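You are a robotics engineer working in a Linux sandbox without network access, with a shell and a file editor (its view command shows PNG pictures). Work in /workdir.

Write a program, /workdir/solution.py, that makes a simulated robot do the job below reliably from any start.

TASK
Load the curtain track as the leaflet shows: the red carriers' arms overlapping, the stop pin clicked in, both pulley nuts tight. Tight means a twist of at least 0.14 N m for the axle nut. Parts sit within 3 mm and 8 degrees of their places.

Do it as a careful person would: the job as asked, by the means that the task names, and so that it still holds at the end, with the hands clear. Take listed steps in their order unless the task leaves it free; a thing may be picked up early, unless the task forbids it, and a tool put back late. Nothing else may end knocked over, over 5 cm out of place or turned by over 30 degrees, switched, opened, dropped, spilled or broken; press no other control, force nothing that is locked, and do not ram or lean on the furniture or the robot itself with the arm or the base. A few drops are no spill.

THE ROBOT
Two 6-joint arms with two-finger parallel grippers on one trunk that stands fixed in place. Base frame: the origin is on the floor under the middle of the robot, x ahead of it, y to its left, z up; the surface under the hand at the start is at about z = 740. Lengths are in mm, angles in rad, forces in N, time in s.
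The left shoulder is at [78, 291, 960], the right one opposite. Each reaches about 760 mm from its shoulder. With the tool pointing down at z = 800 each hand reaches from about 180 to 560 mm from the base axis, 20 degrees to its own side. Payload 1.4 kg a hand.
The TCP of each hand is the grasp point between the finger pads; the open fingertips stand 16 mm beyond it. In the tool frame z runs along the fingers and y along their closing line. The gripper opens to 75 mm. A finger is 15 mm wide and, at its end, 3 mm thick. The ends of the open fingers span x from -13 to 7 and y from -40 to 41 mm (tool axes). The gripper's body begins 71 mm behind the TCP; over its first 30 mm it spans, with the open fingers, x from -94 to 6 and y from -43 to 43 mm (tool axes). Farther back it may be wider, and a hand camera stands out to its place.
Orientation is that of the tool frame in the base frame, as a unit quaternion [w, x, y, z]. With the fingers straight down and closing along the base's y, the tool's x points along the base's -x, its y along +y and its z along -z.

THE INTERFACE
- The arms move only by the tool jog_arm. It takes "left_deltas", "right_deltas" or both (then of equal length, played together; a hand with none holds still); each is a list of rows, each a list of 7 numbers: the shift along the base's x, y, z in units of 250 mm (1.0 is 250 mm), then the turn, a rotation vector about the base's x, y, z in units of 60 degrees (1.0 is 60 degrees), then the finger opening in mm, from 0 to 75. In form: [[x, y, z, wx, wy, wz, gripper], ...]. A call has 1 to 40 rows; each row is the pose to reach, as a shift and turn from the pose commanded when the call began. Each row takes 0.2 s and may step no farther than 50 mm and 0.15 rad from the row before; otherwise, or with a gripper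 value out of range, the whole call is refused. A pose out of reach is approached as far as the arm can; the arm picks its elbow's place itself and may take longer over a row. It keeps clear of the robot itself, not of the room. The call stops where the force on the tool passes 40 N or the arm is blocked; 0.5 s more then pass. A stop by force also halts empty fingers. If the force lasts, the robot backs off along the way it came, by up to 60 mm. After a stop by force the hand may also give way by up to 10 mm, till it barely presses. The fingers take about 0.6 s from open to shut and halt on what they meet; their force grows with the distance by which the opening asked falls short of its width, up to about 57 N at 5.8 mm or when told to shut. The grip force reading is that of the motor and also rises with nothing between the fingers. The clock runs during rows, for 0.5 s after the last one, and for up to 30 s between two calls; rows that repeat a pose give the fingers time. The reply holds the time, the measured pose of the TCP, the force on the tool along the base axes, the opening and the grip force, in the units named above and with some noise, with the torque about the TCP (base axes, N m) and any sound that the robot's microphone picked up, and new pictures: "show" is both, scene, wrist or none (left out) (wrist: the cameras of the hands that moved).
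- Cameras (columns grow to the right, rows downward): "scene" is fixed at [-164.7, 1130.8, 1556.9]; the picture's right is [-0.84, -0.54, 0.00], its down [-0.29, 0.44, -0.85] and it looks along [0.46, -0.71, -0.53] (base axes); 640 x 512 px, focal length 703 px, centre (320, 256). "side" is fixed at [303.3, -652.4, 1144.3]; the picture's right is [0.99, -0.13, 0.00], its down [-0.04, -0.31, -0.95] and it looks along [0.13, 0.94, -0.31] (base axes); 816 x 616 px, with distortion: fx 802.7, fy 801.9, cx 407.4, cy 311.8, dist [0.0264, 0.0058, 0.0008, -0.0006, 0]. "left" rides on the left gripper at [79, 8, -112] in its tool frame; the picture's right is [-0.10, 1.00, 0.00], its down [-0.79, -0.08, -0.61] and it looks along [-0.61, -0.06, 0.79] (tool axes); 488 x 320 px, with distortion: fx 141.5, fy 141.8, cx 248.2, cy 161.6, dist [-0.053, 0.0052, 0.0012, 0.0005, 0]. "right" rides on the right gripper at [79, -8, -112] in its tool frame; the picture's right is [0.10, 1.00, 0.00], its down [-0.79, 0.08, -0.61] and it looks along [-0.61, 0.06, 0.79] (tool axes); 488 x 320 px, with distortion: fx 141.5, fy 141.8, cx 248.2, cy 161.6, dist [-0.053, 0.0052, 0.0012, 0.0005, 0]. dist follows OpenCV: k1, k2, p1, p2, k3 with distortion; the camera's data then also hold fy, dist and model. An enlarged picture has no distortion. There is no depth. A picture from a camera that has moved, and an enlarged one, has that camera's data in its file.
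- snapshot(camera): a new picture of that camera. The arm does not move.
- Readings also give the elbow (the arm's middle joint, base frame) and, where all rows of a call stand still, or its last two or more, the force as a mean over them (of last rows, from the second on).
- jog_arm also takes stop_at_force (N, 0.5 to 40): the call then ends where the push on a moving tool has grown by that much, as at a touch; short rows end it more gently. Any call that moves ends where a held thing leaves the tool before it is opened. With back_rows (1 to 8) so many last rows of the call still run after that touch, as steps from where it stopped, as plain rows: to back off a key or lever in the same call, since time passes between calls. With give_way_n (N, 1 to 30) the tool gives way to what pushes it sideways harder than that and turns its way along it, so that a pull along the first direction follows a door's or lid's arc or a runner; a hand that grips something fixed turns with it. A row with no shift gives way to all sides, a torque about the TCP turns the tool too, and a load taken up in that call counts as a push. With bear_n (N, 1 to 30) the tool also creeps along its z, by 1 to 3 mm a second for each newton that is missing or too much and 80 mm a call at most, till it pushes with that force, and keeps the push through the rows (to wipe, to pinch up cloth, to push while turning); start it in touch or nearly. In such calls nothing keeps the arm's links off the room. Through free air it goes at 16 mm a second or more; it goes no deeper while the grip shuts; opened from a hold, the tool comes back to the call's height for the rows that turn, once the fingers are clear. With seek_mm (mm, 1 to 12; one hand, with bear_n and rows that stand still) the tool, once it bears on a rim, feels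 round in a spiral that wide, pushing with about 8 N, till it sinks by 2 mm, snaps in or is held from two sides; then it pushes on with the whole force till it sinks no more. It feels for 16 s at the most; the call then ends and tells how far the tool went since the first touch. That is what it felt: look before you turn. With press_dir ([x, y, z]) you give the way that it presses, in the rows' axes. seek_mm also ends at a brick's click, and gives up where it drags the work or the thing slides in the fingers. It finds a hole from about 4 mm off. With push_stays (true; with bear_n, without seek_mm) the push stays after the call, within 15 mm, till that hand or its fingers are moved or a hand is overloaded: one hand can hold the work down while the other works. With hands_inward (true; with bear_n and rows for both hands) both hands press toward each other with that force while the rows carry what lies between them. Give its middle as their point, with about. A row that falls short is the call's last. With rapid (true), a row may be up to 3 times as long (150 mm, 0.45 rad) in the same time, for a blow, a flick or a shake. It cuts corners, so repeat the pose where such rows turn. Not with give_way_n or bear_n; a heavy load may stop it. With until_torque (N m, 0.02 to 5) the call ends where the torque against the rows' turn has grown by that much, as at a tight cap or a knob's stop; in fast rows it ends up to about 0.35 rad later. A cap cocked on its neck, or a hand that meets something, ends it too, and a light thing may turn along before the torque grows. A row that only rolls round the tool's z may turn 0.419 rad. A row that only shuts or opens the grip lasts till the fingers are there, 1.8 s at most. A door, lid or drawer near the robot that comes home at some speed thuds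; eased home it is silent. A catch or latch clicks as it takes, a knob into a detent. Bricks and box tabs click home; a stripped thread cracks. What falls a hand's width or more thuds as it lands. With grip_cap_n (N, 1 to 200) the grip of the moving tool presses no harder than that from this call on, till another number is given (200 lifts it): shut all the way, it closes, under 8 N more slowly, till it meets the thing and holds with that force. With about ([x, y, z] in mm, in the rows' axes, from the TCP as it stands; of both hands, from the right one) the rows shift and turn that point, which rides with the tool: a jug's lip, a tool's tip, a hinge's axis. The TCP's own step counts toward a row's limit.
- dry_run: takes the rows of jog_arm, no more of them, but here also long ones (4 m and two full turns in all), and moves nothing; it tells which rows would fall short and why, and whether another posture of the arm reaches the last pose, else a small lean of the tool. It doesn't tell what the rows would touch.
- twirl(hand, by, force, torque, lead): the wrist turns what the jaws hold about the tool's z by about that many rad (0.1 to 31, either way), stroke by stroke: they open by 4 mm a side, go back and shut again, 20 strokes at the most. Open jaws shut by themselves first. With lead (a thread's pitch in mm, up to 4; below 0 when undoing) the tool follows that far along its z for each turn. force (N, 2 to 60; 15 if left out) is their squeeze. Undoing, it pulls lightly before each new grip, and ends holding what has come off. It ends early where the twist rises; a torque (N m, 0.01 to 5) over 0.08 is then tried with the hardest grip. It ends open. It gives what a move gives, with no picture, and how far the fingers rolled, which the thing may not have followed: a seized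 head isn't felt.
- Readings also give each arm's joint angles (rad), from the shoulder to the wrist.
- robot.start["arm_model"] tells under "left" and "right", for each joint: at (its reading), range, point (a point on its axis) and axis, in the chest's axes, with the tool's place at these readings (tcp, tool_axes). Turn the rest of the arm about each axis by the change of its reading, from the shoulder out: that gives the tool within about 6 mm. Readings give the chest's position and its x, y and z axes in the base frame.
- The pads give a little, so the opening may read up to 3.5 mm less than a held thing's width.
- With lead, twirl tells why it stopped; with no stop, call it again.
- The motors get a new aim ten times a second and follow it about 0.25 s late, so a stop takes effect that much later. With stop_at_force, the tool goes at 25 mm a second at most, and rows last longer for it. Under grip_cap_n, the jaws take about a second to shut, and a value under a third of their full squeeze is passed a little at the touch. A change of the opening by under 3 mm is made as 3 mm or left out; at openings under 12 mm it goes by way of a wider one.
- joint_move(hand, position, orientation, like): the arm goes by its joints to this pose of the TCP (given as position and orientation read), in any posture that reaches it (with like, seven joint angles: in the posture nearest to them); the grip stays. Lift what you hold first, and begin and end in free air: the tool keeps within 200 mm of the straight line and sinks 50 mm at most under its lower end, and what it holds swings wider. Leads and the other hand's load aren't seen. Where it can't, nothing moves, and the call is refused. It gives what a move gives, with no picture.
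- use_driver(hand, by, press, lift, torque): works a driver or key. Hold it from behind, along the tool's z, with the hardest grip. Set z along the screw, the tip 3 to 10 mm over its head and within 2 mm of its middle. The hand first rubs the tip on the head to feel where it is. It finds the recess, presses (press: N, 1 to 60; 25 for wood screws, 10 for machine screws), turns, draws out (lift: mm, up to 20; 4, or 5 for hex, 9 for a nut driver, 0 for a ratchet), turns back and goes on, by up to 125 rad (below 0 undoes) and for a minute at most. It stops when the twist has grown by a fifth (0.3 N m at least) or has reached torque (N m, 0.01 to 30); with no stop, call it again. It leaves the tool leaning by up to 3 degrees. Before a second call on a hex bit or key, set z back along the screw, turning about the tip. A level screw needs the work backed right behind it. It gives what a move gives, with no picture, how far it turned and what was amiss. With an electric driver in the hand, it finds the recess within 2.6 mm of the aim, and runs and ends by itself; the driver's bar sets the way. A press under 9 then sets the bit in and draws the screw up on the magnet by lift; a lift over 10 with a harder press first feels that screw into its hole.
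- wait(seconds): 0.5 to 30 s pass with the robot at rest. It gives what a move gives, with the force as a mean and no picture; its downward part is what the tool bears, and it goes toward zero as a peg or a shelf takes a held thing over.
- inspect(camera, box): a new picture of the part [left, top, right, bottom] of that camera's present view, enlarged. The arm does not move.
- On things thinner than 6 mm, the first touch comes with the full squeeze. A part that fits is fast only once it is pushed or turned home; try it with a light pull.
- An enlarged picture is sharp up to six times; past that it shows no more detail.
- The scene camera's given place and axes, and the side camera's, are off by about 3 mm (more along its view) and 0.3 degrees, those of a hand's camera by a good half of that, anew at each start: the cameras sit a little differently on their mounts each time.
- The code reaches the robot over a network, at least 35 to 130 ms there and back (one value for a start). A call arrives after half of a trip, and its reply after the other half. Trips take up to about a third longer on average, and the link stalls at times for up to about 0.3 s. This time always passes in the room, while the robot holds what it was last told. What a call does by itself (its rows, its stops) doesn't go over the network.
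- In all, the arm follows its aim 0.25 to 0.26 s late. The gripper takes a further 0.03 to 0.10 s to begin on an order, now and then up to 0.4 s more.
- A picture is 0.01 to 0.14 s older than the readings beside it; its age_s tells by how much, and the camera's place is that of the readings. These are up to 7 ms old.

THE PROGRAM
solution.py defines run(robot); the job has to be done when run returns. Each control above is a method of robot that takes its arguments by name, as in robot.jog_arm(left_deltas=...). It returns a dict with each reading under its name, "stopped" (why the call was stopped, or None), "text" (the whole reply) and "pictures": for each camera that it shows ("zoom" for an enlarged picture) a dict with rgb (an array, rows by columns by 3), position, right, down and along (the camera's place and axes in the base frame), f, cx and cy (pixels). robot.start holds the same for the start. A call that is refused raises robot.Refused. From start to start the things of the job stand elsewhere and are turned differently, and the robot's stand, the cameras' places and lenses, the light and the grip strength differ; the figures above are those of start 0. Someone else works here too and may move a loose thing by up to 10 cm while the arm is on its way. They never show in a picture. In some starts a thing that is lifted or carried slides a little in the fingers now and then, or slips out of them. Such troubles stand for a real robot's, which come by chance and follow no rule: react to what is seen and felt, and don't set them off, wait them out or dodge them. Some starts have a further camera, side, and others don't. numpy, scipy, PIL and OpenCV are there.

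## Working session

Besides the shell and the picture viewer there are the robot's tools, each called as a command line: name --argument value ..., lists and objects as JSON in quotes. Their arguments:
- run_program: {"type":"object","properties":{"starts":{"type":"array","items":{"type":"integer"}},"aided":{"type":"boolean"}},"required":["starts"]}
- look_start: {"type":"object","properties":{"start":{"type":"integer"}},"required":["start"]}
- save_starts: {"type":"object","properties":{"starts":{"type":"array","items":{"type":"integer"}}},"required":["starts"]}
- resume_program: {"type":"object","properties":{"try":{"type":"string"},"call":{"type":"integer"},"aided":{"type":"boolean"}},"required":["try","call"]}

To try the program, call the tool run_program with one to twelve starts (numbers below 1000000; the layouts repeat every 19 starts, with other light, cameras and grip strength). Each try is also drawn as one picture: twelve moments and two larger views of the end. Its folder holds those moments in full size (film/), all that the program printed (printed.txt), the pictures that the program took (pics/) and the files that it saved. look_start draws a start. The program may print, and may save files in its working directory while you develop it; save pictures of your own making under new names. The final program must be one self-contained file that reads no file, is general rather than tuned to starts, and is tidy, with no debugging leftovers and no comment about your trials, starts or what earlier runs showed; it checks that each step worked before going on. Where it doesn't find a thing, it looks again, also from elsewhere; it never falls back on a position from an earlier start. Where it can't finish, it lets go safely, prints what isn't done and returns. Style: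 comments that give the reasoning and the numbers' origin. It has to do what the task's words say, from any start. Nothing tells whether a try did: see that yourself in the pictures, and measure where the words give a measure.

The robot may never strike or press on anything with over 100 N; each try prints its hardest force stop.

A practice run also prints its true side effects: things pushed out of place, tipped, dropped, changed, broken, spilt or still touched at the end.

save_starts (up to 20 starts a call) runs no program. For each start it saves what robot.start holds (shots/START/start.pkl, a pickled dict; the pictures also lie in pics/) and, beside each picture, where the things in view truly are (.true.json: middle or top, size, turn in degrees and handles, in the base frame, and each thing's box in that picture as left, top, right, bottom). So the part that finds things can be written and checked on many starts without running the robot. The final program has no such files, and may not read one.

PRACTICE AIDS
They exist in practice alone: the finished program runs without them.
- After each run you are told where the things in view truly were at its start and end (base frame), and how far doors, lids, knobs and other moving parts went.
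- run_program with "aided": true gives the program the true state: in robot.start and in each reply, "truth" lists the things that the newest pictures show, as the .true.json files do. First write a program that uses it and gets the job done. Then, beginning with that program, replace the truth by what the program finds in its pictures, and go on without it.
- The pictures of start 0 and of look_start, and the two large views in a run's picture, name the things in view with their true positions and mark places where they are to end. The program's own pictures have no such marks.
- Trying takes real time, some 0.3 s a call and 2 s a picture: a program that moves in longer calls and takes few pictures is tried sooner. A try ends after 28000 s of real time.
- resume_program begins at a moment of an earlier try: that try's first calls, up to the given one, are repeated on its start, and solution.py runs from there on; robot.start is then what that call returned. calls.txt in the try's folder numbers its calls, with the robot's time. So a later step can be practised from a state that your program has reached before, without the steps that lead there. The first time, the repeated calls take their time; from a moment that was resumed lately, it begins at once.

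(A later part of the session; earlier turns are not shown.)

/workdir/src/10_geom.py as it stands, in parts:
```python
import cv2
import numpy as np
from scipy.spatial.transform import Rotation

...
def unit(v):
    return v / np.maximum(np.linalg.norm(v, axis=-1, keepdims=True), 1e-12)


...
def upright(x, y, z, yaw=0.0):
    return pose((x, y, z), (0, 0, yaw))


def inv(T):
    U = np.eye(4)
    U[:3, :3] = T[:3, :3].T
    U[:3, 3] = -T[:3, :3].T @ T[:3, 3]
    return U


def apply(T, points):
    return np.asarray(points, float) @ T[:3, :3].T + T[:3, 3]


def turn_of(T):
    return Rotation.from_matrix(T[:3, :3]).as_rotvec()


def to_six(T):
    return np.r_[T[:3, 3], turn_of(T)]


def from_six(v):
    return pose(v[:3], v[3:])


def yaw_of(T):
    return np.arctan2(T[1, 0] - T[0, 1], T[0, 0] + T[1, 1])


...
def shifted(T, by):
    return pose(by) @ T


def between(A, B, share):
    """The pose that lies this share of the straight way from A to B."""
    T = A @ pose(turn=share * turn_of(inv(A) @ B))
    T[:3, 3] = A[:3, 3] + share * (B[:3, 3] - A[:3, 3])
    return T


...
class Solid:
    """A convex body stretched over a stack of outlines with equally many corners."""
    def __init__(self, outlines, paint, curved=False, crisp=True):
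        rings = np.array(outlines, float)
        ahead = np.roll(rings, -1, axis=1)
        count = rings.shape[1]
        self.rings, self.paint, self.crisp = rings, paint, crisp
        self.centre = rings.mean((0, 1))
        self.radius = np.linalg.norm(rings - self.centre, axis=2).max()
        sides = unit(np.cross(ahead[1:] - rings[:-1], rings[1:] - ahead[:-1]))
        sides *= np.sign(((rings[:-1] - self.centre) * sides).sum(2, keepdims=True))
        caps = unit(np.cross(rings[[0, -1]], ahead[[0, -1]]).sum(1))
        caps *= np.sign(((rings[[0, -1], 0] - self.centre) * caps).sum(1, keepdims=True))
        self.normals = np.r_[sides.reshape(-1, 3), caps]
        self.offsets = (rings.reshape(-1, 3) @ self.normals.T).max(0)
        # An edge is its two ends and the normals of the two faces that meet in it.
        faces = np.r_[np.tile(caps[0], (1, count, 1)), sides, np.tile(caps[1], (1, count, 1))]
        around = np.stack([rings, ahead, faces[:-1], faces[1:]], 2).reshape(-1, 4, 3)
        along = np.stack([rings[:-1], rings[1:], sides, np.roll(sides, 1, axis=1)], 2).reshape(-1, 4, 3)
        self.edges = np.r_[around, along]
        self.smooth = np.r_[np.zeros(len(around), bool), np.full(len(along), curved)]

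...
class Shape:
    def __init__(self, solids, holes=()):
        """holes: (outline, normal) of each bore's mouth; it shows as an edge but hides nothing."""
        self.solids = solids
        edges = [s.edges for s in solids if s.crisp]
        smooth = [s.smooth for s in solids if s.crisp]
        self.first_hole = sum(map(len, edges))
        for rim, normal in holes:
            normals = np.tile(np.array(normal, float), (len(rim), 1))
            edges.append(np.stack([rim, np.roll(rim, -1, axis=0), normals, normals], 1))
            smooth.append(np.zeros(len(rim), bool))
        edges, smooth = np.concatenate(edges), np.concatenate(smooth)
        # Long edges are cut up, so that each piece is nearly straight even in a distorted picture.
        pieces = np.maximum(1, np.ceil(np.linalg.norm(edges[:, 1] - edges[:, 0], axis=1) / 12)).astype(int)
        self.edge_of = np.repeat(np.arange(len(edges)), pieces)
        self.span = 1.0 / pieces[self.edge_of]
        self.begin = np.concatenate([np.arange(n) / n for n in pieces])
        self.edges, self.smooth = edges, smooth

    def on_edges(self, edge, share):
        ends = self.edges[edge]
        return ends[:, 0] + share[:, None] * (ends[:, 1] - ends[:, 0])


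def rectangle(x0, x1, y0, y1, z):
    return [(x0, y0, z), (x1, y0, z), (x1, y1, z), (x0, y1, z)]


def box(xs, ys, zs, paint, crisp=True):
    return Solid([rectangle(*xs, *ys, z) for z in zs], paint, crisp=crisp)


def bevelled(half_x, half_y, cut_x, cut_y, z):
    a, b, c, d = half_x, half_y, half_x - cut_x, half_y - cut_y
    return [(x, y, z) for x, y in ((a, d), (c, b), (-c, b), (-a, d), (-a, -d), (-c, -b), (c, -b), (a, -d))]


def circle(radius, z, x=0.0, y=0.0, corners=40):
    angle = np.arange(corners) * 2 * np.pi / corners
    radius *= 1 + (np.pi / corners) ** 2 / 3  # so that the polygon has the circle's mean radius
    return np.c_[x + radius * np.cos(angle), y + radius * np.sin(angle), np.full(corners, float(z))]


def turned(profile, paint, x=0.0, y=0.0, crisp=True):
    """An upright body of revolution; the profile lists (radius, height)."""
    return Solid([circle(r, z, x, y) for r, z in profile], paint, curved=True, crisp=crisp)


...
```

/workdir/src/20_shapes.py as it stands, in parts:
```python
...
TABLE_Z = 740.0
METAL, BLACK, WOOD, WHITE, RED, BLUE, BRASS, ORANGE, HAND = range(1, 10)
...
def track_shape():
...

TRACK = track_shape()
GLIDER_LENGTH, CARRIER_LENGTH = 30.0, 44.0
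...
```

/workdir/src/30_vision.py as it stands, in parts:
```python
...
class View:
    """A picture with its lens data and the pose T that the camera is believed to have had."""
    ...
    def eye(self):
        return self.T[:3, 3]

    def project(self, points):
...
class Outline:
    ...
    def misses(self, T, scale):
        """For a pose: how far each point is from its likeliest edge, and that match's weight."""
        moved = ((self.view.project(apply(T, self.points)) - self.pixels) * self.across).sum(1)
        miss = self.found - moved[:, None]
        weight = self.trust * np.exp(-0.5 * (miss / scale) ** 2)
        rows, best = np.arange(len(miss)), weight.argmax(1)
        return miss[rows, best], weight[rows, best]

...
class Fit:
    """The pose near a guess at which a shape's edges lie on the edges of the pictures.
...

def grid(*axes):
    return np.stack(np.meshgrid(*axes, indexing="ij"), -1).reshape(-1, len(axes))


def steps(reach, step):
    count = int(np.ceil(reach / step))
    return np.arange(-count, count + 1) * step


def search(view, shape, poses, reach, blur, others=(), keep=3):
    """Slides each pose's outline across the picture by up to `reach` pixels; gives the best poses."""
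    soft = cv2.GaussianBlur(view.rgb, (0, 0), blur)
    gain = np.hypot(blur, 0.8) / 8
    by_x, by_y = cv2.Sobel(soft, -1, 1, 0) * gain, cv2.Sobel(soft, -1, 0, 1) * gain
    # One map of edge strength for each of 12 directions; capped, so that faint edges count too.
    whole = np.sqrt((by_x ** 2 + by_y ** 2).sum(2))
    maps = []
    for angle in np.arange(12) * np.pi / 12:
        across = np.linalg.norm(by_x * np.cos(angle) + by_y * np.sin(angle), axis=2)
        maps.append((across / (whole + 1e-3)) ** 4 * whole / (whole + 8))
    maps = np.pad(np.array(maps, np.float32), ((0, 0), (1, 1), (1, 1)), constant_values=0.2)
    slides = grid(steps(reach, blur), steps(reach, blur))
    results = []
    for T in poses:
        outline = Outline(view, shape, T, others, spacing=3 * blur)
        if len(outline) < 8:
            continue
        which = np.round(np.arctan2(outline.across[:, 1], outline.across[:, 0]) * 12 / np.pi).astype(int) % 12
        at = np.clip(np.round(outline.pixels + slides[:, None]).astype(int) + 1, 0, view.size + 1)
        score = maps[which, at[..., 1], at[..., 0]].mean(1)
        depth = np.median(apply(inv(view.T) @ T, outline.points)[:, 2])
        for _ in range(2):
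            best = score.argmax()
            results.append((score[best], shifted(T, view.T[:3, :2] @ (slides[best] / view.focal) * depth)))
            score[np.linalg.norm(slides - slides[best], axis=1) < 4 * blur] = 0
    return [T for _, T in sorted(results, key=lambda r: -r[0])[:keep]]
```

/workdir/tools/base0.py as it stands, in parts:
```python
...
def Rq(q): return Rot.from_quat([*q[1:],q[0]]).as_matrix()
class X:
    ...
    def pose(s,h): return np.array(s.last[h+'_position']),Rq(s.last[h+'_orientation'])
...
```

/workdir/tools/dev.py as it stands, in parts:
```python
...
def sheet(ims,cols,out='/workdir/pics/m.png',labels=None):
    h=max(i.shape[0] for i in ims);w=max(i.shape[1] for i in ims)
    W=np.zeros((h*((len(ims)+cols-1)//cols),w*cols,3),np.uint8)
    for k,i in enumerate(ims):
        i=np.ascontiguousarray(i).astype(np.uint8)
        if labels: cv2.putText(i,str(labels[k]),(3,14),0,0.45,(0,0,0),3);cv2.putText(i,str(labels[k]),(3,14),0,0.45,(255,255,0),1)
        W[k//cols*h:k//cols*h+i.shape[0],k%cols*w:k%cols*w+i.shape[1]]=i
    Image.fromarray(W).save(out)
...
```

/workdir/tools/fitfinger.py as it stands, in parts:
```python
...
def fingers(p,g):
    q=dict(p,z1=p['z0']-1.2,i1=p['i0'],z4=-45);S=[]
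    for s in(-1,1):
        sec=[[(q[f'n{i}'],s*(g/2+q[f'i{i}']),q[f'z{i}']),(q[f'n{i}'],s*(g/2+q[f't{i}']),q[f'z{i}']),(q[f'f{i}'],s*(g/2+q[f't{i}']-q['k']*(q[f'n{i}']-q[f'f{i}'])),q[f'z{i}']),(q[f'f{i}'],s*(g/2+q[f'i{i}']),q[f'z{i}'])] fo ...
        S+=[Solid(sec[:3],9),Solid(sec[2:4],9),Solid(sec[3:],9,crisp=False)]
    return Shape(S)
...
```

```bash
cd /workdir && python - <<'E'
import re
g=open('src/10_geom.py').read()
g=g.replace('''import cv2
import numpy as np
''','''from functools import cached_property, lru_cache

import cv2
import numpy as np
''')
g=g.replace('''        return ends[:, 0] + share[:, None] * (ends[:, 1] - ends[:, 0])
''','''        return ends[:, 0] + share[:, None] * (ends[:, 1] - ends[:, 0])

    @cached_property
    def skeleton(self):
        """Points all along the edges. Where two convex solids meet, an edge of one enters the other."""
        points = np.concatenate([np.linspace(a, b, int(np.linalg.norm(b - a) / 3) + 2)
                                 for solid in self.solids for a, b in solid.edges[:, :2]])
        return points[np.unique(np.round(points / 1.5), axis=0, return_index=True)[1]]

    def distance(self, points, enough):
        """How near the points come, at the least (negative inside); `enough` if they stay farther."""
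        for solid in self.solids:
            near = points[((points > solid.low - enough) & (points < solid.high + enough)).all(1)]
            if len(near):
                enough = min(enough, (near @ solid.normals.T - solid.offsets).max(1).min())
        return enough
''')
g=g.replace('''        self.centre = rings.mean((0, 1))
''','''        self.centre, self.low, self.high = rings.mean((0, 1)), rings.min((0, 1)), rings.max((0, 1))
''')
g=g.replace('''        self.solids = solids
''','''        self.solids = solids
        self.low, self.high = np.min([s.low for s in solids], 0), np.max([s.high for s in solids], 0)
        self.corners = grid(*zip(self.low, self.high))
''')
g=g.replace('''        for solid in self.solids:
            near = points[((''','''        points = points[((points > self.low - enough) & (points < self.high + enough)).all(1)]
        for solid in self.solids if len(points) else ():
            near = points[((''')
g=g.replace('''def between(''','''def grid(*axes):
    return np.stack(np.meshgrid(*axes, indexing="ij"), -1).reshape(-1, len(axes))


def steps(reach, step):
    count = int(np.ceil(reach / step - 1e-9))
    return np.arange(-count, count + 1) * step


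def between(''')
g+='''

def clearance(shape, T, bodies, enough=12.0):
    """The narrowest gap between a posed shape and some (shape, pose) bodies, up to `enough`."""
    for other, U in bodies:
        relative = inv(T) @ U
        corners = apply(relative, other.corners)
        if (corners.min(0) < shape.high + enough).all() and (corners.max(0) > shape.low - enough).all():
            enough = shape.distance(apply(relative, other.skeleton), enough)
            enough = other.distance(apply(inv(relative), shape.skeleton), enough)
    return enough
'''
open('src/10_geom.py','w').write(g)
v=open('src/30_vision.py').read()
a=v.index('def grid(');b=v.index('def search(')
open('src/30_vision.py','w').write(v[:a]+v[b:])
s=open('src/20_shapes.py').read()
s=s.replace('''TRACK = track_shape()''','''@lru_cache(maxsize=None)
def hand_shape(opening, bulky=False):
    """The gripper in tool axes as it looks, or, if bulky, with all of it that may bump into things."""
    # Sections of a finger: z, x from and to, and its two faces counted outward from the opening.
    sections = [(13.0, -4, 3.9, -0.3, 2.3), (11.8, -6.5, 6.4, -0.3, 2.5), (-12.3, -28, 6.3, 0.5, 6.8),
                (-28.1, -42.1, 6.3, 1.6, 13.1), (-62, -75, 6.3, 2, 27)]
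    if bulky:  # the pads reach some 2 mm farther than the fingers seem to
        sections[:2] = [(15.0, -6, 6, 0, 3), (14.0, -7.5, 7, 0, 3.1)]
    solids = [box((-94, 6), (-50, 50), (-101, -62), HAND, crisp=False),
              turned([(34, -190), (34, -101)], HAND, x=-44, crisp=False)]
    for side in (-1, 1):
        rings = [rectangle(x0, x1, side * (opening / 2 + inner), side * (opening / 2 + outer), z)
                 for z, x0, x1, inner, outer in sections]
        solids += [Solid(rings[:3], HAND), Solid(rings[2:4], HAND), Solid(rings[3:], HAND, crisp=False)]
    if bulky:  # the camera, a cube behind its lens, and its stalk
        diamond = ((69, -104), (89, -120), (105, -140), (85, -156), (69, -136), (57, -120))
        solids += [Solid([[(x + 11, y, z + 2) for x, z in diamond] for y in (-22, 22)], HAND),
                   box((-12, 80), (-20, 20), (-145, -120), HAND)]
    return Shape(solids)


TRACK = track_shape()''')
open('src/20_shapes.py','w').write(s)
E
ls runs/006_start6/pics | head -30; cat runs/006_start6/calls.txt | head -12 | cut -c1-200
```

```text
000_left.json
000_left.png
000_right.json
000_right.png
000_scene.json
000_scene.png
000_side.json
000_side.png
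004_zoom.json
004_zoom.png
006_zoom.json
006_zoom.png
009_zoom.json
009_zoom.png
013_zoom.json
013_zoom.png
015_zoom.json
015_zoom.png
017_zoom.json
017_zoom.png
019_zoom.json
019_zoom.png
1 3.0 s jog_arm
2 7.1 s jog_arm
3 7.2 s inspect
4 8.9 s jog_arm
5 9.0 s inspect
6 13.1 s jog_arm
7 13.3 s inspect
8 17.3 s jog_arm
9 22.2 s jog_arm
10 22.3 s inspect
11 23.9 s jog_arm
12 24.1 s inspect
```

```bash
cd /workdir && python - <<'E'
s=open('src/20_shapes.py').read()
a=s.index("        diamond =");b=s.index("    return Shape(solids)\n\n\nTRACK")
s=s[:a]+'''        square = ((68, -120), (90, -104), (106, -125), (84, -141))
        solids += [Solid([[(x, y, z) for x, z in square] for y in (-22, 22)], HAND),
                   box((-12, 80), (-20, 20), (-145, -120), HAND)]
'''+s[b:]
open('src/20_shapes.py','w').write(s)
E
cat > /tmp/t.py <<'E'
import sys;sys.path.insert(0,'/workdir/tools')
from dev import *
from base0 import Rq
d=pickle.load(open('shots/0/start.pkl','rb'))
v=View(d['pictures']['side']);T=pose(d['right_position']);T[:3,:3]=Rq(d['right_orientation'])
sh=hand_shape(75)
T1=search(v,sh,[T@pose(turn=(0,a*DEG,0)) for a in(-3,0,3)],25,1.5)[0]
f=Fit([v],sh,T,[8,8,8,.05,.05,.05],start=T1,scales=(2,1,1));print(f.support,to_six(inv(T)@f.T))
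im=v.rgb.astype(np.uint8).copy();im=cv2.resize(im,None,fx=2,fy=2)
for p in v.project(apply(f.T,hand_shape(75,True).skeleton)): cv2.circle(im,tuple(int(x) for x in p*2+.5),1,(255,0,255),-1)
sheet([im[:780,250:1100]],1);print(len(hand_shape(75,True).skeleton),len(TRACK.skeleton))
E
OMP_NUM_THREADS=1 python /tmp/t.py
```

```text
0.9503276444536184 [ 6.26 -0.21 -0.46 -0.03  0.04  0.02]
2566 3547
```

View /workdir/pics/m.png

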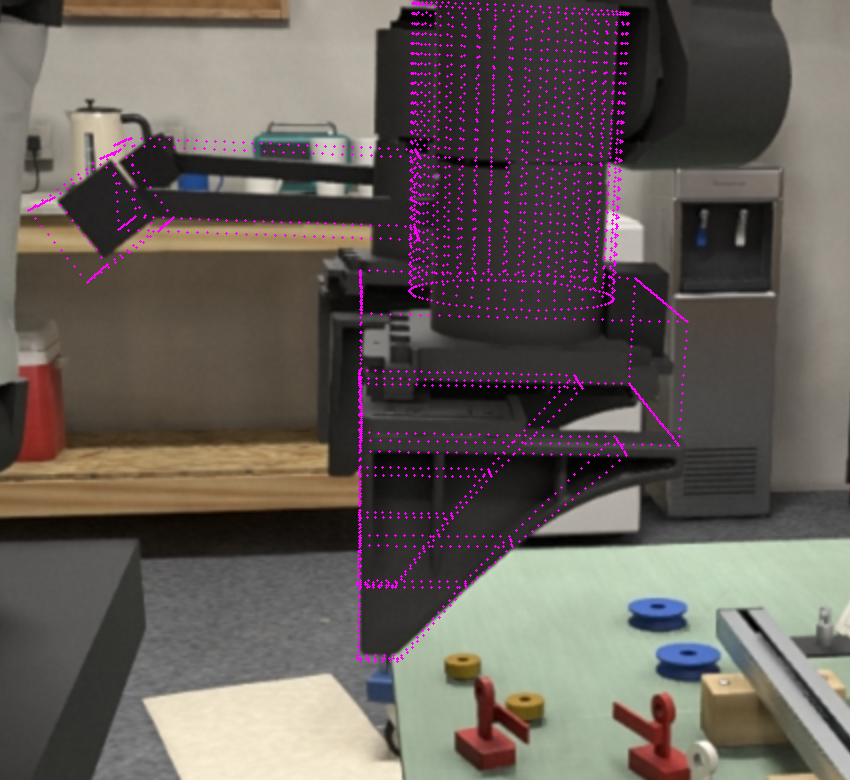

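```bash
cd /workdir && python - <<'E'
s=open('src/20_shapes.py').read()
s=s.replace('''    solids = [box((-94, 6), (-50, 50), (-101, -62), HAND, crisp=False),
              turned([(34, -190), (34, -101)], HAND, x=-44, crisp=False)]''','''    solids = [box((-94, 6), (-50, 50), (-101, -56), HAND, crisp=False),
              Solid([circle(34, z, x=-44, corners=10) for z in (-190, -101)], HAND, crisp=False)]''').replace("(-62, -75, 6.3, 2, 27)","(-56, -72, 6.3, 2, 25)")
open('src/20_shapes.py','w').write(s)
E
cat > src/40_arm.py <<'E'


# ---------------------------------------------------------------------------------------------
# An arm: its kinematics, where its hand truly is, and how to move it in spite of friction
# ---------------------------------------------------------------------------------------------

class Failure(Exception):
    """A step did not work."""


def tool(heading, lean):
    """The hand with its fingers closing level and their tips leaning out towards the heading."""
    return pose(turn=(0, 0, heading)) @ pose(turn=(0, np.pi - lean, 0))


class Chain:
    """The six joints as the arm's model tells them."""

    def __init__(self, model, chest):
        limits = np.array(model["range"], float)
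        self.real = limits[:, 1] > limits[:, 0]  # one of the seven readings belongs to no joint
        self.low, self.high = limits[self.real].T
        self.low[2] = 0.24  # here the elbow is straight
        self.rest = np.array(model["at"], float)[self.real]
        self.points = np.array(model["point"], float)[self.real] + chest
        self.axes = unit(np.array(model["axis"], float)[self.real])
        self.tool = pose(np.add(model["tcp"], chest), turn_of(np.array(model["tool_axes"], float).T))

    def frames(self, q):
        """The tool's pose, and a point and the direction of each joint's axis."""
        T, points, axes = np.eye(4), [], []
        for point, axis, angle in zip(self.points, self.axes, q - self.rest):
            points.append(apply(T, point))
            axes.append(T[:3, :3] @ axis)
            step = pose(turn=axis * angle)
            step[:3, 3] = point - step[:3, :3] @ point
            T = T @ step
        return T @ self.tool, np.array(points), np.array(axes)

    def pose(self, q):
        return self.frames(q)[0]

    def jacobian(self, q):
        T, points, axes = self.frames(q)
        return np.r_[np.cross(axes, T[:3, 3] - points).T, axes.T]

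    def solve(self, target, q):
        """The joint angles near q that give the target, and whether they do."""
        lever = np.array([1, 1, 1, 200, 200, 200])  # mm that a radian counts for
        for _ in range(40):
            T = self.pose(q)
            miss = lever * np.r_[target[:3, 3] - T[:3, 3], turn_of(target @ inv(T))]
            if np.linalg.norm(miss) < 0.01:
                return q, True
            J = lever[:, None] * self.jacobian(q)
            step = np.linalg.solve(J.T @ J + 20 * np.eye(6), J.T @ miss)
            ahead = np.clip(q + step * min(1, 0.4 / abs(step).max()), self.low, self.high)
            if abs(ahead - q).max() < 1e-6:
                break
            q = ahead
        return q, False

    def weight_torques(self, q):
        """Roughly what each joint bears (N m): 1 kg at the elbow, 1.3 at the wrist, 0.8 in the hand."""
        T, points, axes = self.frames(q)
        masses = ((2, 1.0, points[2]), (4, 1.3, points[4]), (5, 0.8, points[5] + 55 * T[:3, 2]))
        return sum(kg * 9.81e-3 * (np.cross(at - points, (0, 0, -1)) * axes).sum(1) * (np.arange(6) <= last)
                   for last, kg, at in masses)


class Calibration:
    """A Kalman filter for what parts the true hand from the readings; the hand camera feeds it."""

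    # Six numbers a row, with their spread (mm, rad) before anything has been seen.
    SPREAD = np.array([[8, 8, 3, 0.004, 0.004, 0.02],               # the arm's base against the table
                       [0.03, 0.03, 0.03, 0.04, 0.04, 0.06],        # each joint's zero
                       [1e-4, 0.002, 0.003, 0.008, 0.008, 0.008],   # its sag for a N m
                       [0.003, 1e-4, 1e-4, 0.002, 0.002, 0.002],    # its play
                       [1, 1, 1, 0.003, 0.003, 0.003],              # the hand on the wrist
                       [0.0025, 0.002, 0.002, 0.003, 0.004, 0.004]])  # the rest, which changes with posture
    PIVOT = pose((550, 200, TABLE_Z))

    def __init__(self, chain):
        self.chain = chain
        self.state = np.zeros(36)
        self.covariance = np.diag(self.SPREAD.ravel() ** 2)

    def joint_errors(self, q, drag, state):
        _, zero, sag, play, _, rest = state.reshape(6, 6)
        torques = self.chain.weight_torques(q)
        # Weight presses a link to one end of its play; the first link bears none and trails its motor.
        ends = np.r_[drag, np.tanh(20 * torques[1:])]
        return zero + sag * torques + play * ends + rest

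    def ends(self, state):
        return self.PIVOT @ from_six(state[:6]) @ inv(self.PIVOT), from_six(state[24:30])

    def hand(self, q, drag, state=None):
        state = self.state if state is None else state
        base, wrist = self.ends(state)
        return base @ self.chain.pose(q + self.joint_errors(q, drag, state)) @ wrist

    def joints(self, hand, seed, drag):
        base, wrist = self.ends(self.state)
        true, reached = self.chain.solve(inv(base) @ hand @ inv(wrist), seed)
        q = true
        for _ in range(2):
            q = true - self.joint_errors(q, drag, self.state)
        return q, reached

    def slopes(self, q, drag, T):
        """How a thing at T seems shifted and turned, in its own axes, for an error in each number."""
        seen_from = inv(T) @ self.hand(q, drag)
        nudges = 0.01 * self.SPREAD.ravel()
        return np.array([to_six(seen_from @ inv(self.hand(q, drag, self.state + nudge)) @ T)
                         for nudge in np.diag(nudges)]).T / nudges

    def learn(self, q, drag, T, doubt, fit):
        """Takes in that a thing believed at T (with this covariance) was seen as in the fit."""
        in_hand = inv(self.hand(q, drag)) @ fit.T
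        before = self.state
        for _ in range(3):  # the first errors are too large for one linear step
            G = self.slopes(q, drag, T)
            miss = to_six(inv(T) @ self.hand(q, drag) @ in_hand) + G @ (self.state - before)
            self.state = before + self.covariance @ G.T @ np.linalg.solve(G @ self.covariance @ G.T + doubt, miss)
        information = np.linalg.solve(np.eye(6) + fit.information @ doubt, fit.information)
        self.covariance = np.linalg.inv(np.linalg.inv(self.covariance) + G.T @ information @ G)
        return self.hand(q, drag) @ in_hand

    def forget(self, share):
        """After a move, the part of the error that no model tells is that much less known."""
        keep = np.r_[np.ones(30), np.full(6, np.sqrt(1 - share))]
        self.state = self.state * keep
        self.covariance = self.covariance * np.outer(keep, keep)
        self.covariance[30:, 30:] += share * np.diag(self.SPREAD[5] ** 2)


class Arm:
    # Measured by slow sweeps and by pressing on the table: how far each joint trails its command for
    # friction (rad), its stiffness (N m / rad), and a swing that just frees it, with signs that let
    # the three parallel joints mostly cancel at the fingers.
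    FRICTION = np.array([5, 18, 12, 12, 8, 8]) * 1e-3
    STIFFNESS = np.array([80, 80, 80, 13, 13, 13])
    TREMOR = np.array([14, 58, -72, 40, 22, 22]) * 1e-3
    SPARE = np.array([0.1, 0.1, 0.25, 0.1, 0.1, 0.1])  # kept from the joints' ends, for tremor and pushes
    PLAY = 0.003

    def __init__(self, robot, side):
        self.robot, self.side = robot, side
        self.chain = Chain(robot.start["arm_model"][side], np.array(robot.start["chest position"], float))
        self.calibration = Calibration(self.chain)
        self.q = np.array(robot.start[side + "_joint angles"], float)[self.chain.real]
        self.drag = 0.0
        self.read(robot.start)
        self.lens = View(robot.start["pictures"][side])
        self.mount = inv(self.reading) @ self.lens.T
        self.command, self.asked_opening = self.reading, 75.0
        self.trim = np.zeros(6)  # what has to be added to the commands for the joints to centre on them

    def read(self, reply):
        w, *xyz = reply[self.side + "_orientation"]
        self.reading = pose(reply[self.side + "_position"], Rotation.from_quat([*xyz, w]).as_rotvec())
        self.force = np.array(reply[self.side + "_contact_force"], float)
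        self.torque = np.array(reply[self.side + "_wrist_torque"], float)
        self.opening = reply[self.side + "_opening"]
        # The pose is read far more finely than the joint angles, so they are worked out from it.
        q = self.chain.solve(self.reading, np.array(reply[self.side + "_joint angles"], float)[self.chain.real])[0]
        self.drag = np.clip(self.drag + (q[0] - self.q[0]) / self.PLAY, -1, 1)
        self.calibration.forget(min(1, 0.15 + 2 * abs(q - self.q).max()))
        self.q = q

    @property
    def hand(self):
        return self.calibration.hand(self.q, self.drag)

    def joints_for(self, hand, seed=None, spare=1.0):
        """The joint angles for a pose of the true hand; None if it is out of easy reach."""
        q, reached = self.calibration.joints(hand, self.q if seed is None else seed, self.drag)
        room = np.minimum(q - self.chain.low, self.chain.high - q)
        return q if reached and (room > spare * self.SPARE).all() else None

    def synchronise(self):
        """Rows count from the commanded pose, which no reading tells; a joint move sets it outright."""
        x, y, z, w = Rotation.from_matrix(self.reading[:3, :3]).as_quat()
        self.command = self.reading
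        self.read(self.robot.joint_move(hand=self.side, position=self.reading[:3, 3].tolist(),
                                        orientation=[float(v) for v in (w, x, y, z)]))

    def send(self, rows, openings=None, **options):
        """Commands these joint angles and openings, one row every 0.2 s."""
        openings = np.broadcast_to(self.asked_opening if openings is None else openings, len(rows))
        for first in range(0, len(rows), 40):
            poses = [self.chain.pose(q + self.trim) for q in rows[first:first + 40]]
            deltas = [np.r_[(T[:3, 3] - self.command[:3, 3]) / 250, turn_of(T @ inv(self.command)) / (60 * DEG),
                            opening].tolist() for T, opening in zip(poses, openings[first:])]
            reply = self.robot.jog_arm(**{self.side + "_deltas": deltas}, **options)
            self.read(reply)
            self.command, self.asked_opening = poses[-1], deltas[-1][-1]
            if reply["stopped"]:
                self.command = self.reading
                raise Failure(f"the {self.side} arm was stopped: {reply['stopped']}")

    def path(self, waypoints, speed):
        """Joint angles along straight lines through the waypoints, starting and ending gently."""
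        waypoints = [self.hand, *waypoints]
        # A turn counts with a lever of 330 mm, which keeps a row at 200 mm/s under its 0.15 rad.
        lengths = [max(np.linalg.norm(B[:3, 3] - A[:3, 3]), 330 * np.linalg.norm(turn_of(inv(A) @ B)), 1e-3)
                   for A, B in zip(waypoints, waypoints[1:])]
        marks = np.r_[0, np.cumsum(lengths)]
        strides = np.r_[0.4, np.ones(int(marks[-1] / (0.2 * speed) + 0.2)), 0.4]
        rows, q = [], self.q
        for mark in np.cumsum(strides) / strides.sum() * marks[-1]:
            leg = min(np.searchsorted(marks, mark), len(lengths)) - 1
            q = self.joints_for(between(*waypoints[leg:leg + 2], (mark - marks[leg]) / lengths[leg]), q, 0.3)
            if q is None:
                raise Failure(f"the {self.side} arm cannot follow its path")
            rows.append(q)
        return np.array(rows)

    def led(self, rows):
        """The commands that keep each joint on these rows although friction holds it back."""
        return rows + self.FRICTION * np.tanh(np.diff(rows, axis=0, prepend=[self.q]) / 0.002)

    def move(self, *waypoints, speed=170.0, opening=None):
        rows = self.path(waypoints, speed)
        self.send([*self.led(rows), rows[-1]], opening)

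    def shake_to(self, q, length=12):
        """A dying tremor frees the joints of their friction, so that they come to rest at q."""
        swings = np.linspace(1, 0, length) * (-1) ** np.arange(length)
        self.send(q + swings[:, None] * self.TREMOR)

    def settle(self, hand):
        """Brings the hand from close by to within a millimetre or two of a pose in free air."""
        q = self.path([hand], 100)[-1]
        self.shake_to(q)
        self.trim += 0.3 * (q - self.q)

    def picture(self, points=None, margin=8.0):
        """A view from the hand camera: the whole, or enlarged to show the points with a margin (px)."""
        self.lens.T = self.hand @ self.mount
        if points is None:
            view = View(self.robot.snapshot(camera=self.side)["pictures"][self.side])
        else:
            view = enlarged(self.robot, self.side, self.lens, points, margin)
        view.T = self.lens.T
        return view
E
cat >> src/30_vision.py <<'E'


def enlarged(robot, camera, view, points, margin):
    """A new picture of the part of a camera's view that holds the points, at most six times enlarged."""
    pixels = np.clip(view.project(points), 0, view.size)
    low, high = pixels.min(0) - margin, pixels.max(0) + margin
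    half = np.clip(((high - low) / view.size).max(), 1 / 6, 0.9) * view.size / 2
    middle = np.clip((low + high) / 2, half, view.size - half)
    return View(robot.inspect(camera=camera, box=np.r_[middle - half, middle + half].tolist())["pictures"]["zoom"])
E
cat > /tmp/t.py <<'E'
import sys;sys.path.insert(0,'/workdir/tools')
from dev import *
import time
def find_track(view):
    poses=[upright(x,y,TABLE_Z,yaw) for x,y,yaw in grid((500,600),(-50,50,150),steps(12,2)*DEG)]
    reach=70*view.focal[0]/np.linalg.norm(view.eye-(550,200,TABLE_Z))
    fits=[]
    for T in search(view,TRACK,poses,reach,1.5,keep=6):
        ray=apply(T,(0,180,50))-view.eye
        T=shifted(T,ray*(TABLE_Z-T[2,3])/ray[2])
        fits.append(Fit([view],TRACK,T,[20,20,.1,.002,.002,.05],scales=(2,1.5,1,.7),spacing=3))
    return sorted(fits,key=lambda f:-f.support)
for s in range(19):
    d=pickle.load(open(f'shots/{s}/start.pkl','rb'));t=time.time()
    for c in('scene','side'):
        if c in d['pictures']:
            F=find_track(View(d['pictures'][c]));f=F[0];print(s,c,f.T[:2,3].round(),round(yaw_of(f.T)/DEG,1),round(f.support,2),f.count,[round(float(g.support),2) for g in F if np.linalg.norm(g.T[:3,3]-f.T[:3,3])>10][:1],end=' | ')
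    print(round(time.time()-t,1))
E
OMP_NUM_THREADS=1 python /tmp/t.py
```

```text
0 scene [559.  48.] -0.5 0.8 549 [] | 0 side [576.  55.] 0.4 0.69 715 [0.29] | 12.3
1 scene [585.  49.] 0.4 0.77 532 [0.6] | 1 side [590.  52.] 0.5 0.79 797 [0.63] | 13.7
2 scene [581.  41.] 0.1 0.77 875 [0.59] | 2 side [579.  52.] 0.1 0.73 666 [0.45] | 16.7
3 scene [575.  47.] -0.4 0.81 601 [0.61] | 3 side [574.  51.] -0.1 0.64 699 [0.4] | 12.6
4 scene [573.  46.] -0.2 0.82 600 [] | 4 side [583.  44.] -0.0 0.76 539 [0.59] | 7.9
5 scene [581.  55.] -0.1 0.64 673 [0.54] | 5 side [577.  41.] -0.1 0.75 655 [0.5] | 14.2
6 scene [575.  41.] 0.1 0.86 801 [] | 6 side [575.  55.] 0.1 0.77 412 [0.41] | 9.6
7 scene [578.  48.] -0.0 0.76 568 [0.58] | 7 side [577.  40.] -0.2 0.76 535 [0.55] | 7.6
8 scene [575.  44.] -0.1 0.77 668 [] | 8 side [588.  30.] -0.3 0.76 546 [0.59] | 9.0
9 scene [573.  47.] -0.1 0.86 668 [0.39] | 9 side [580.  55.] 0.1 0.78 515 [0.53] | 8.6
10 scene [577.  36.] -0.0 0.77 629 [0.62] | 10 side [583.  41.] -0.1 0.79 442 [] | 6.9
11 scene [579.  54.] -0.1 0.84 647 [] | 11 side [577.  41.] -0.1 0.74 721 [0.49] | 11.2
12 scene [582.  37.] 0.3 0.69 974 [] | 12 side [577.  46.] 0.1 0.74 472 [0.38] | 12.1
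13 scene [574.  51.] 0.1 0.84 649 [0.6] | 13 side [574.  43.] 0.0 0.66 880 [0.45] | 12.3
14 scene [570.  40.] -0.2 0.81 424 [0.64] | 14 side [577.  40.] 0.0 0.76 792 [0.53] | 10.6
15 scene [572.  46.] 0.1 0.82 926 [0.61] | 15 side [581.  40.] -0.1 0.81 558 [] | 11.1
16 scene [570.  43.] -0.2 0.84 544 [0.61] | 16 side [572.  36.] -0.2 0.79 445 [] | 8.9
17 scene [574.  93.] 0.0 0.74 501 [0.59] | 17 side [579.  93.] -0.0 0.73 769 [0.54] | 8.0
18 scene [572.  47.] 0.0 0.85 604 [0.59] | 18 side [584.  43.] -0.2 0.79 721 [0.6] | 13.0
```

```bash
cd /workdir && cat > src/50_bench.py <<'E'


# ---------------------------------------------------------------------------------------------
# The bench: what is believed to stand where
# ---------------------------------------------------------------------------------------------

class Part:
    def __init__(self, shape, T):
        self.shape, self.T = shape, T
        self.fitted = False  # on or in the track
        self.holder = None   # the arm that holds it
        self.in_hand = None

    @property
    def body(self):
        return self.shape, self.holder.hand @ self.in_hand if self.holder else self.T


class Bench:
    FIXED = np.diag(np.array([0.05, 0.05, 0.05, 1e-4, 1e-4, 1e-4]) ** 2)

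    def __init__(self, robot):
        self.robot = robot
        self.left, self.right = self.arms = Arm(robot, "left"), Arm(robot, "right")
        self.track = None
        self.parts = []

    def on_track(self, x, y, z, yaw=0.0):
        return self.track @ upright(x, y, z, yaw)

    def bodies(self, but=()):
        """The track and the parts."""
        return [(TRACK, self.track)] + [part.body for part in self.parts if part not in but]

    def hands(self):
        return [(hand_shape(round(arm.opening)), arm.hand) for arm in self.arms]

    def find_track(self):
        """Finds the track, lying across in front of the robot, with a fixed camera."""
        poses = [upright(x, y, TABLE_Z, yaw) for x, y, yaw in grid((500, 600), (-50, 50, 150), steps(12, 2) * DEG)]
        for camera in [c for c in ("scene", "side") if c in self.robot.start["pictures"]] * 2:
            view = View(self.robot.snapshot(camera=camera)["pictures"][camera])
            reach = 70 * view.focal[0] / np.linalg.norm(view.eye - (550, 200, TABLE_Z))
            fits = []
            for T in search(view, TRACK, poses, reach, 1.5, keep=6):
                ray = apply(T, (0, CHANNEL_LENGTH / 2, LIP_Z)) - view.eye
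                T = shifted(T, ray * (TABLE_Z - T[2, 3]) / ray[2])
                fits.append(Fit([view], TRACK, T, [20, 20, 0.1, 0.002, 0.002, 0.05], scales=(2, 1.5, 1, 0.7)))
            fit = max(fits, key=lambda f: f.support)
            note("track", camera, fit.T[:2, 3], yaw_of(fit.T), fit.support)  # DEV
            if fit.support > 0.58:
                self.track = upright(*fit.T[:2, 3], TABLE_Z, yaw_of(fit.T))
                return
        raise Failure("the track is not to be seen")

    def measure_mount(self, arm):
        """The camera sits a little off on the hand; the fingers in its picture tell by how much."""
        shape = hand_shape(round(arm.opening))
        view = arm.picture(apply(arm.hand, grid((-20, 7), (-50, 50), (-28, 14))))
        fit = locate([view], shape, [arm.hand], [1.7, 1.7, 1.7, 0.003, 0.003, 0.003], reach=6)
        note("mount", arm.side, to_six(inv(arm.hand) @ fit.T), fit.support, fit=fit)  # DEV
        if fit.support > 0.6:
            arm.mount = inv(fit.T) @ view.T
        return fit.support > 0.6

    def sight_track(self, arm, views, first=False):
        """Corrects the arm's calibration by where the track shows in these views from its camera."""
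        calibration, others = arm.calibration, self.bodies()[1:] + self.hands()
        G = calibration.slopes(arm.q, arm.drag, self.track)
        doubt = G @ calibration.covariance @ G.T + self.FIXED
        guesses, camera = [self.track], views[0].T
        if first:  # the hand may be up to some 8 degrees from its reading
            guesses += [camera @ pose((0, 0, z), (0, pan * DEG, roll * DEG)) @ inv(camera) @ self.track
                        for z, pan, roll in grid(steps(9, 9), steps(3, 3), steps(8, 2))]
        fit = locate(views, TRACK, guesses, doubt, 60 if first else 7, others, tries=8 if first else 2)
        note("sight", arm.side, to_six(inv(arm.hand) @ self.track @ inv(fit.T) @ arm.hand) * [1, 1, 1, 57, 57, 57], fit.support, fit.count, fit=fit)  # DEV
        if fit.support < 0.5 or fit.count < 80:
            return False
        calibration.learn(arm.q, arm.drag, self.track, self.FIXED, fit)
        for view in views:
            view.T = arm.hand @ arm.mount
        return True
E
cat >> src/30_vision.py <<'E'


def locate(views, shape, guesses, doubt, reach, others=(), tries=2):
    """Searches the first view within `reach` mm of the guesses and fits the best finds to all views."""
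    view = views[0]
    distance = np.linalg.norm(apply(guesses[0], shape.skeleton) - view.eye, axis=1).min()
    reach *= view.focal[0] / distance
    blur = np.clip(reach / 25, 1.5, 4)
    starts = search(view, shape, guesses, reach, blur, others, keep=tries) or guesses[:1]
    fits = [Fit(views, shape, guesses[0], doubt, others, (1.6 * blur, 2, 1.3, 0.9), start) for start in starts]
    return max(fits, key=lambda fit: fit.support)
E
cat > src/90_run.py <<'E'


def run(robot):
    b = Bench(robot)
    for arm in b.arms:
        arm.synchronise()
        arm.move(pose((300, 400 if arm is b.left else -400, 985)) @ tool(0, 0))
    b.find_track()
    out = []
    for arm, ys in ((b.right, (-60, -180)), (b.left, (260, 100, 440))):
        for i, y in enumerate(ys):
            for x, lean in ((-130, 0), (-130, 8), (-150, 12), (-170, 16)):
                T = b.on_track(x, y, 210) @ tool(0, lean * DEG)
                if arm.joints_for(T) is not None:
                    break
            arm.move(T)
            if i == 0: b.measure_mount(arm)
            views = [arm.picture(), arm.picture(apply(b.track, grid((-240, 70), (y - 200, y + 200), (0, 50))), 0)]
            note(arm.side, x, y, lean)
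            b.sight_track(arm, views, first=i == 0)
            out.append((views, b.hands()))
        arm.move(pose((300, 400 if arm is b.left else -400, 985)) @ tool(0, 0))
    import pickle
    pickle.dump((b.track, [([{**v.__dict__, 'rgb': v.rgb.astype(np.uint8)} for v in vs], [h[1] for h in hs]) for vs, hs in out]), open('survey.pkl', 'wb'))
E
cat > tools/harness.py <<'E'


# ---- development harness ----
import os, pickle, time, traceback
_S = dict(n=0, t=0.0, log=[], k=0, t0=time.time(), dir='.')
def _fmt(a):
    if isinstance(a, (float, np.floating)): return '%.2f' % a
    if isinstance(a, np.ndarray) and a.ndim == 1: return '[' + ' '.join('%.1f' % x for x in a) + ']'
    return str(a)
def note(*a, fit=None, view=None):
    name = ''
    if fit is not None or view is not None:
        os.makedirs(_S['dir'] + '/fits', exist_ok=True); ims = []
        for o in getattr(fit, 'outlines', []):
            im = o.view.rgb.astype(np.uint8).copy(); w = o.misses(fit.T, 1)[1]
            for p, ww in zip(o.view.project(apply(fit.T, o.points)), w):
                cv2.circle(im, tuple(int(x) for x in np.round(p * 16)), 8, (255, 0, 255) if ww > .3 else (0, 255, 255), -1, cv2.LINE_AA, 4)
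            ims.append(im)
        if view is not None: ims.append(view.rgb.astype(np.uint8))
        if ims:
            _S['k'] += 1; name = '#%d' % _S['k']
            h = max(i.shape[0] for i in ims)
            cv2.imwrite('%s/fits/%d.jpg' % (_S['dir'], _S['k']), np.hstack([np.pad(i, ((0, h - i.shape[0]), (0, 0), (0, 0)))[::-1 if i.shape[0] == 320 else 1, ::-1 if i.shape[0] == 320 else 1] for i in ims])[..., ::-1])
    with open(_S['dir'] + '/dev.txt', 'a') as f: print('%d %.0fs' % (_S['n'], _S['t']), *map(_fmt, a), name, file=f)
class _Robot:
    def __init__(s, r): s.__dict__.update(r=r, start=r.start, Refused=r.Refused)
    def __getattr__(s, n):
        if n.startswith('__'): raise AttributeError(n)
        def call(**k):
            _S['n'] += 1
            try: r = getattr(s.r, n)(**k)
            except s.Refused as e:
                _S['log'].append((n, k, str(e))); note('REFUSED', n, e); raise
            _S['t'] = r.get('time', _S['t']); _S['last'] = r
            _S['log'].append((n, k, {**r, 'pictures': {c: {**p, 'rgb': None} for c, p in r.get('pictures', {}).items()}}))
            extra = [l for l in r['text'].splitlines() if not l.startswith(('time', 'left_', 'right_', 'chest', 'left joints', 'right joints'))]
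            if n in ('jog_arm', 'joint_move') and extra and k.get('show') is None: note('TEXT', ' | '.join(extra)[:400])
            return r
        return call
_SHAPES = {k: v for k, v in globals().items() if isinstance(v, Shape)}
def checkpoint(job, name):
    class P(pickle.Pickler):
        def persistent_id(s, o):
            if isinstance(o, _Robot): return 'robot'
            if isinstance(o, type) and globals().get(o.__name__) is o and o.__module__ == Shape.__module__: return o.__name__
            if isinstance(o, Shape): return next(k for k, v in _SHAPES.items() if v is o)
    with open('%s/ck_%s.pkl' % (_S['dir'], name), 'wb') as f: P(f).dump((job, _S['n']))
    note('CHECKPOINT', name, 'real %.0f cpu %.0f' % (time.time() - _S['t0'], time.process_time()))
def restore(path, robot):
    class U(pickle.Unpickler):
        def persistent_load(s, k): return robot if k == 'robot' else globals()[k]
    job, _S['n'] = U(open(path, 'rb')).load()
    return job
_run = run
def run(robot):
    cv2.setNumThreads(1)
    _S['log'].append(('start', {}, robot.start))
    try: _run(_Robot(robot))
    except Exception:
        note(traceback.format_exc()); print(traceback.format_exc()[-600:])
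    finally:
        note('END real %.0f cpu %.0f' % (time.time() - _S['t0'], time.process_time()))
        if _S['dir'] == '.': pickle.dump(_S['log'], open('log.pkl', 'wb'))
E
cat > build.py <<'E'
"""build.py [final] [alternative 90_run file]"""
import glob,sys
final='final' in sys.argv;alt=[a for a in sys.argv[1:] if a.endswith('.py')]
fs=sorted(glob.glob('/workdir/src/[0-9]*.py'))+alt
s=''.join(open(f).read() for f in fs)
if final: s=''.join(l for l in s.splitlines(True) if not l.rstrip().endswith('# DEV'))
else: s+=open('/workdir/tools/harness.py').read()
compile(s,'solution.py','exec');open('/workdir/solution.py','w').write(s)
E
cat > tools/replay.py <<'E'
"""replay.py runs/NNN_startS [program]: runs the program against that try's recorded replies; output in /tmp/rp"""
import sys,pickle,glob,os,shutil,numpy as np
from PIL import Image
class Done(BaseException): pass
class R:
    class Refused(Exception): pass
    def __init__(s,d):
        s.L=pickle.load(open(d+'/log.pkl','rb'));s.start=s.L[0][2];s.i=0
        s.pics=sorted((f for f in glob.glob(d+'/pics/*.png') if int(os.path.basename(f).split('_')[0])>0),key=lambda f:int(os.path.basename(f).split('_')[0]))
        n=sum(len(l[2].get('pictures',{})) for l in s.L[1:] if not isinstance(l[2],str));s.pics=s.pics[len(s.pics)-n:]
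    def __getattr__(s,n):
        def call(**k):
            s.i+=1
            if s.i>=len(s.L) or s.L[s.i][0]!=n: raise Done(f'diverged at {s.i}: {n}')
            r=s.L[s.i][2]
            if isinstance(r,str): raise s.Refused(r)
            for c,p in r.get('pictures',{}).items(): p['rgb']=np.array(Image.open(s.pics.pop(0)).convert('RGB'))
            return r
        return call
def load(p):
    G={'__name__':'sol'};exec(compile(open(p).read(),p,'exec'),G)
    shutil.rmtree('/tmp/rp',ignore_errors=True);os.makedirs('/tmp/rp');G['_S']['dir']='/tmp/rp';return G
if __name__=='__main__':
    d=sys.argv[1];G=load(sys.argv[2] if len(sys.argv)>2 else '/workdir/solution.py')
    try: G['run'](R(d))
    except Done as e: print(e)
E
cat > tools/fake.py <<'E'
"""a kinematic stand-in for the robot: catches slips of the pen before a real try"""
import sys;sys.path.insert(0,'/workdir/tools')
from replay import *
from scipy.spatial.transform import Rotation as Rot
G=load('/workdir/solution.py');globals().update({k:v for k,v in G.items() if not k.startswith('_')})
class F:
    class Refused(Exception): pass
    def __init__(s,n):
        s.start=pickle.load(open(f'/workdir/shots/{n}/start.pkl','rb'));s.A={h:Arm(s,h) for h in('left','right')};s.r=dict(s.start,pictures={},text='',stopped=None)
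    def joint_move(s,**k): return dict(s.r)
    def jog_arm(s,**k):
        for h,a in s.A.items():
            rows=k.get(h+'_deltas')
            if rows is None: continue
            P=a.command
            for r in rows:
                T=pose(turn=np.array(r[3:6])*np.pi/3)@a.command;T[:3,3]=a.command[:3,3]+250*np.array(r[:3])
                assert np.linalg.norm(T[:3,3]-P[:3,3])<50 and np.linalg.norm(turn_of(inv(P)@T))<.15,(T[:3,3]-P[:3,3],turn_of(inv(P)@T));P=T
                a.q,ok=a.chain.solve(T,a.q);assert ok
            a.command=T;x=Rot.from_matrix(T[:3,:3]).as_quat()
            s.r.update({h+'_position':T[:3,3].tolist(),h+'_orientation':[x[3],*x[:3]],h+'_joint angles':np.insert(a.q,2,0).tolist(),h+'_opening':r[6]})
        return dict(s.r)
    def snapshot(s,camera): return dict(text='',pictures={camera:s.start['pictures'][camera]})
    def inspect(s,camera,box): return dict(text='',pictures={'zoom':s.start['pictures'][camera]})
G['run'](F(int(sys.argv[1])));print(open('/tmp/rp/dev.txt').read()[-3000:])
E
echo "def note(*a,**k): pass" >> tools/dev.py
python build.py && cd /tmp && OMP_NUM_THREADS=1 python /workdir/tools/fake.py 0
```

```text
5 0s track scene [558.6 48.2] -0.01 0.80 
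7 0s mount right [1.4 -1.9 -0.5 -0.0 -0.0 0.0] 0.85 #1
9 0s right -150 -60 12 
9 0s sight right [50.6 -14.9 -10.4 2.3 8.6 -2.3] 0.48 418 #2
12 0s right -130 -180 8 
12 0s sight right [-0.4 -17.7 -3.8 0.5 -0.8 -3.8] 0.26 650 #3
15 0s mount left [-0.7 1.4 1.2 0.0 0.0 -0.0] 0.92 #4
17 0s left -130 260 0 
17 0s sight left [32.5 -9.0 31.1 2.0 9.0 -0.2] 0.57 298 #5
20 0s left -130 100 0 
20 0s sight left [8.6 -0.3 -8.1 -0.8 0.9 -0.7] 0.20 622 #6
23 0s left -130 440 8 
23 0s sight left [-2.5 12.3 3.8 0.5 -0.9 0.0] 0.11 640 #7
24 0s END real 6 cpu 7 
```

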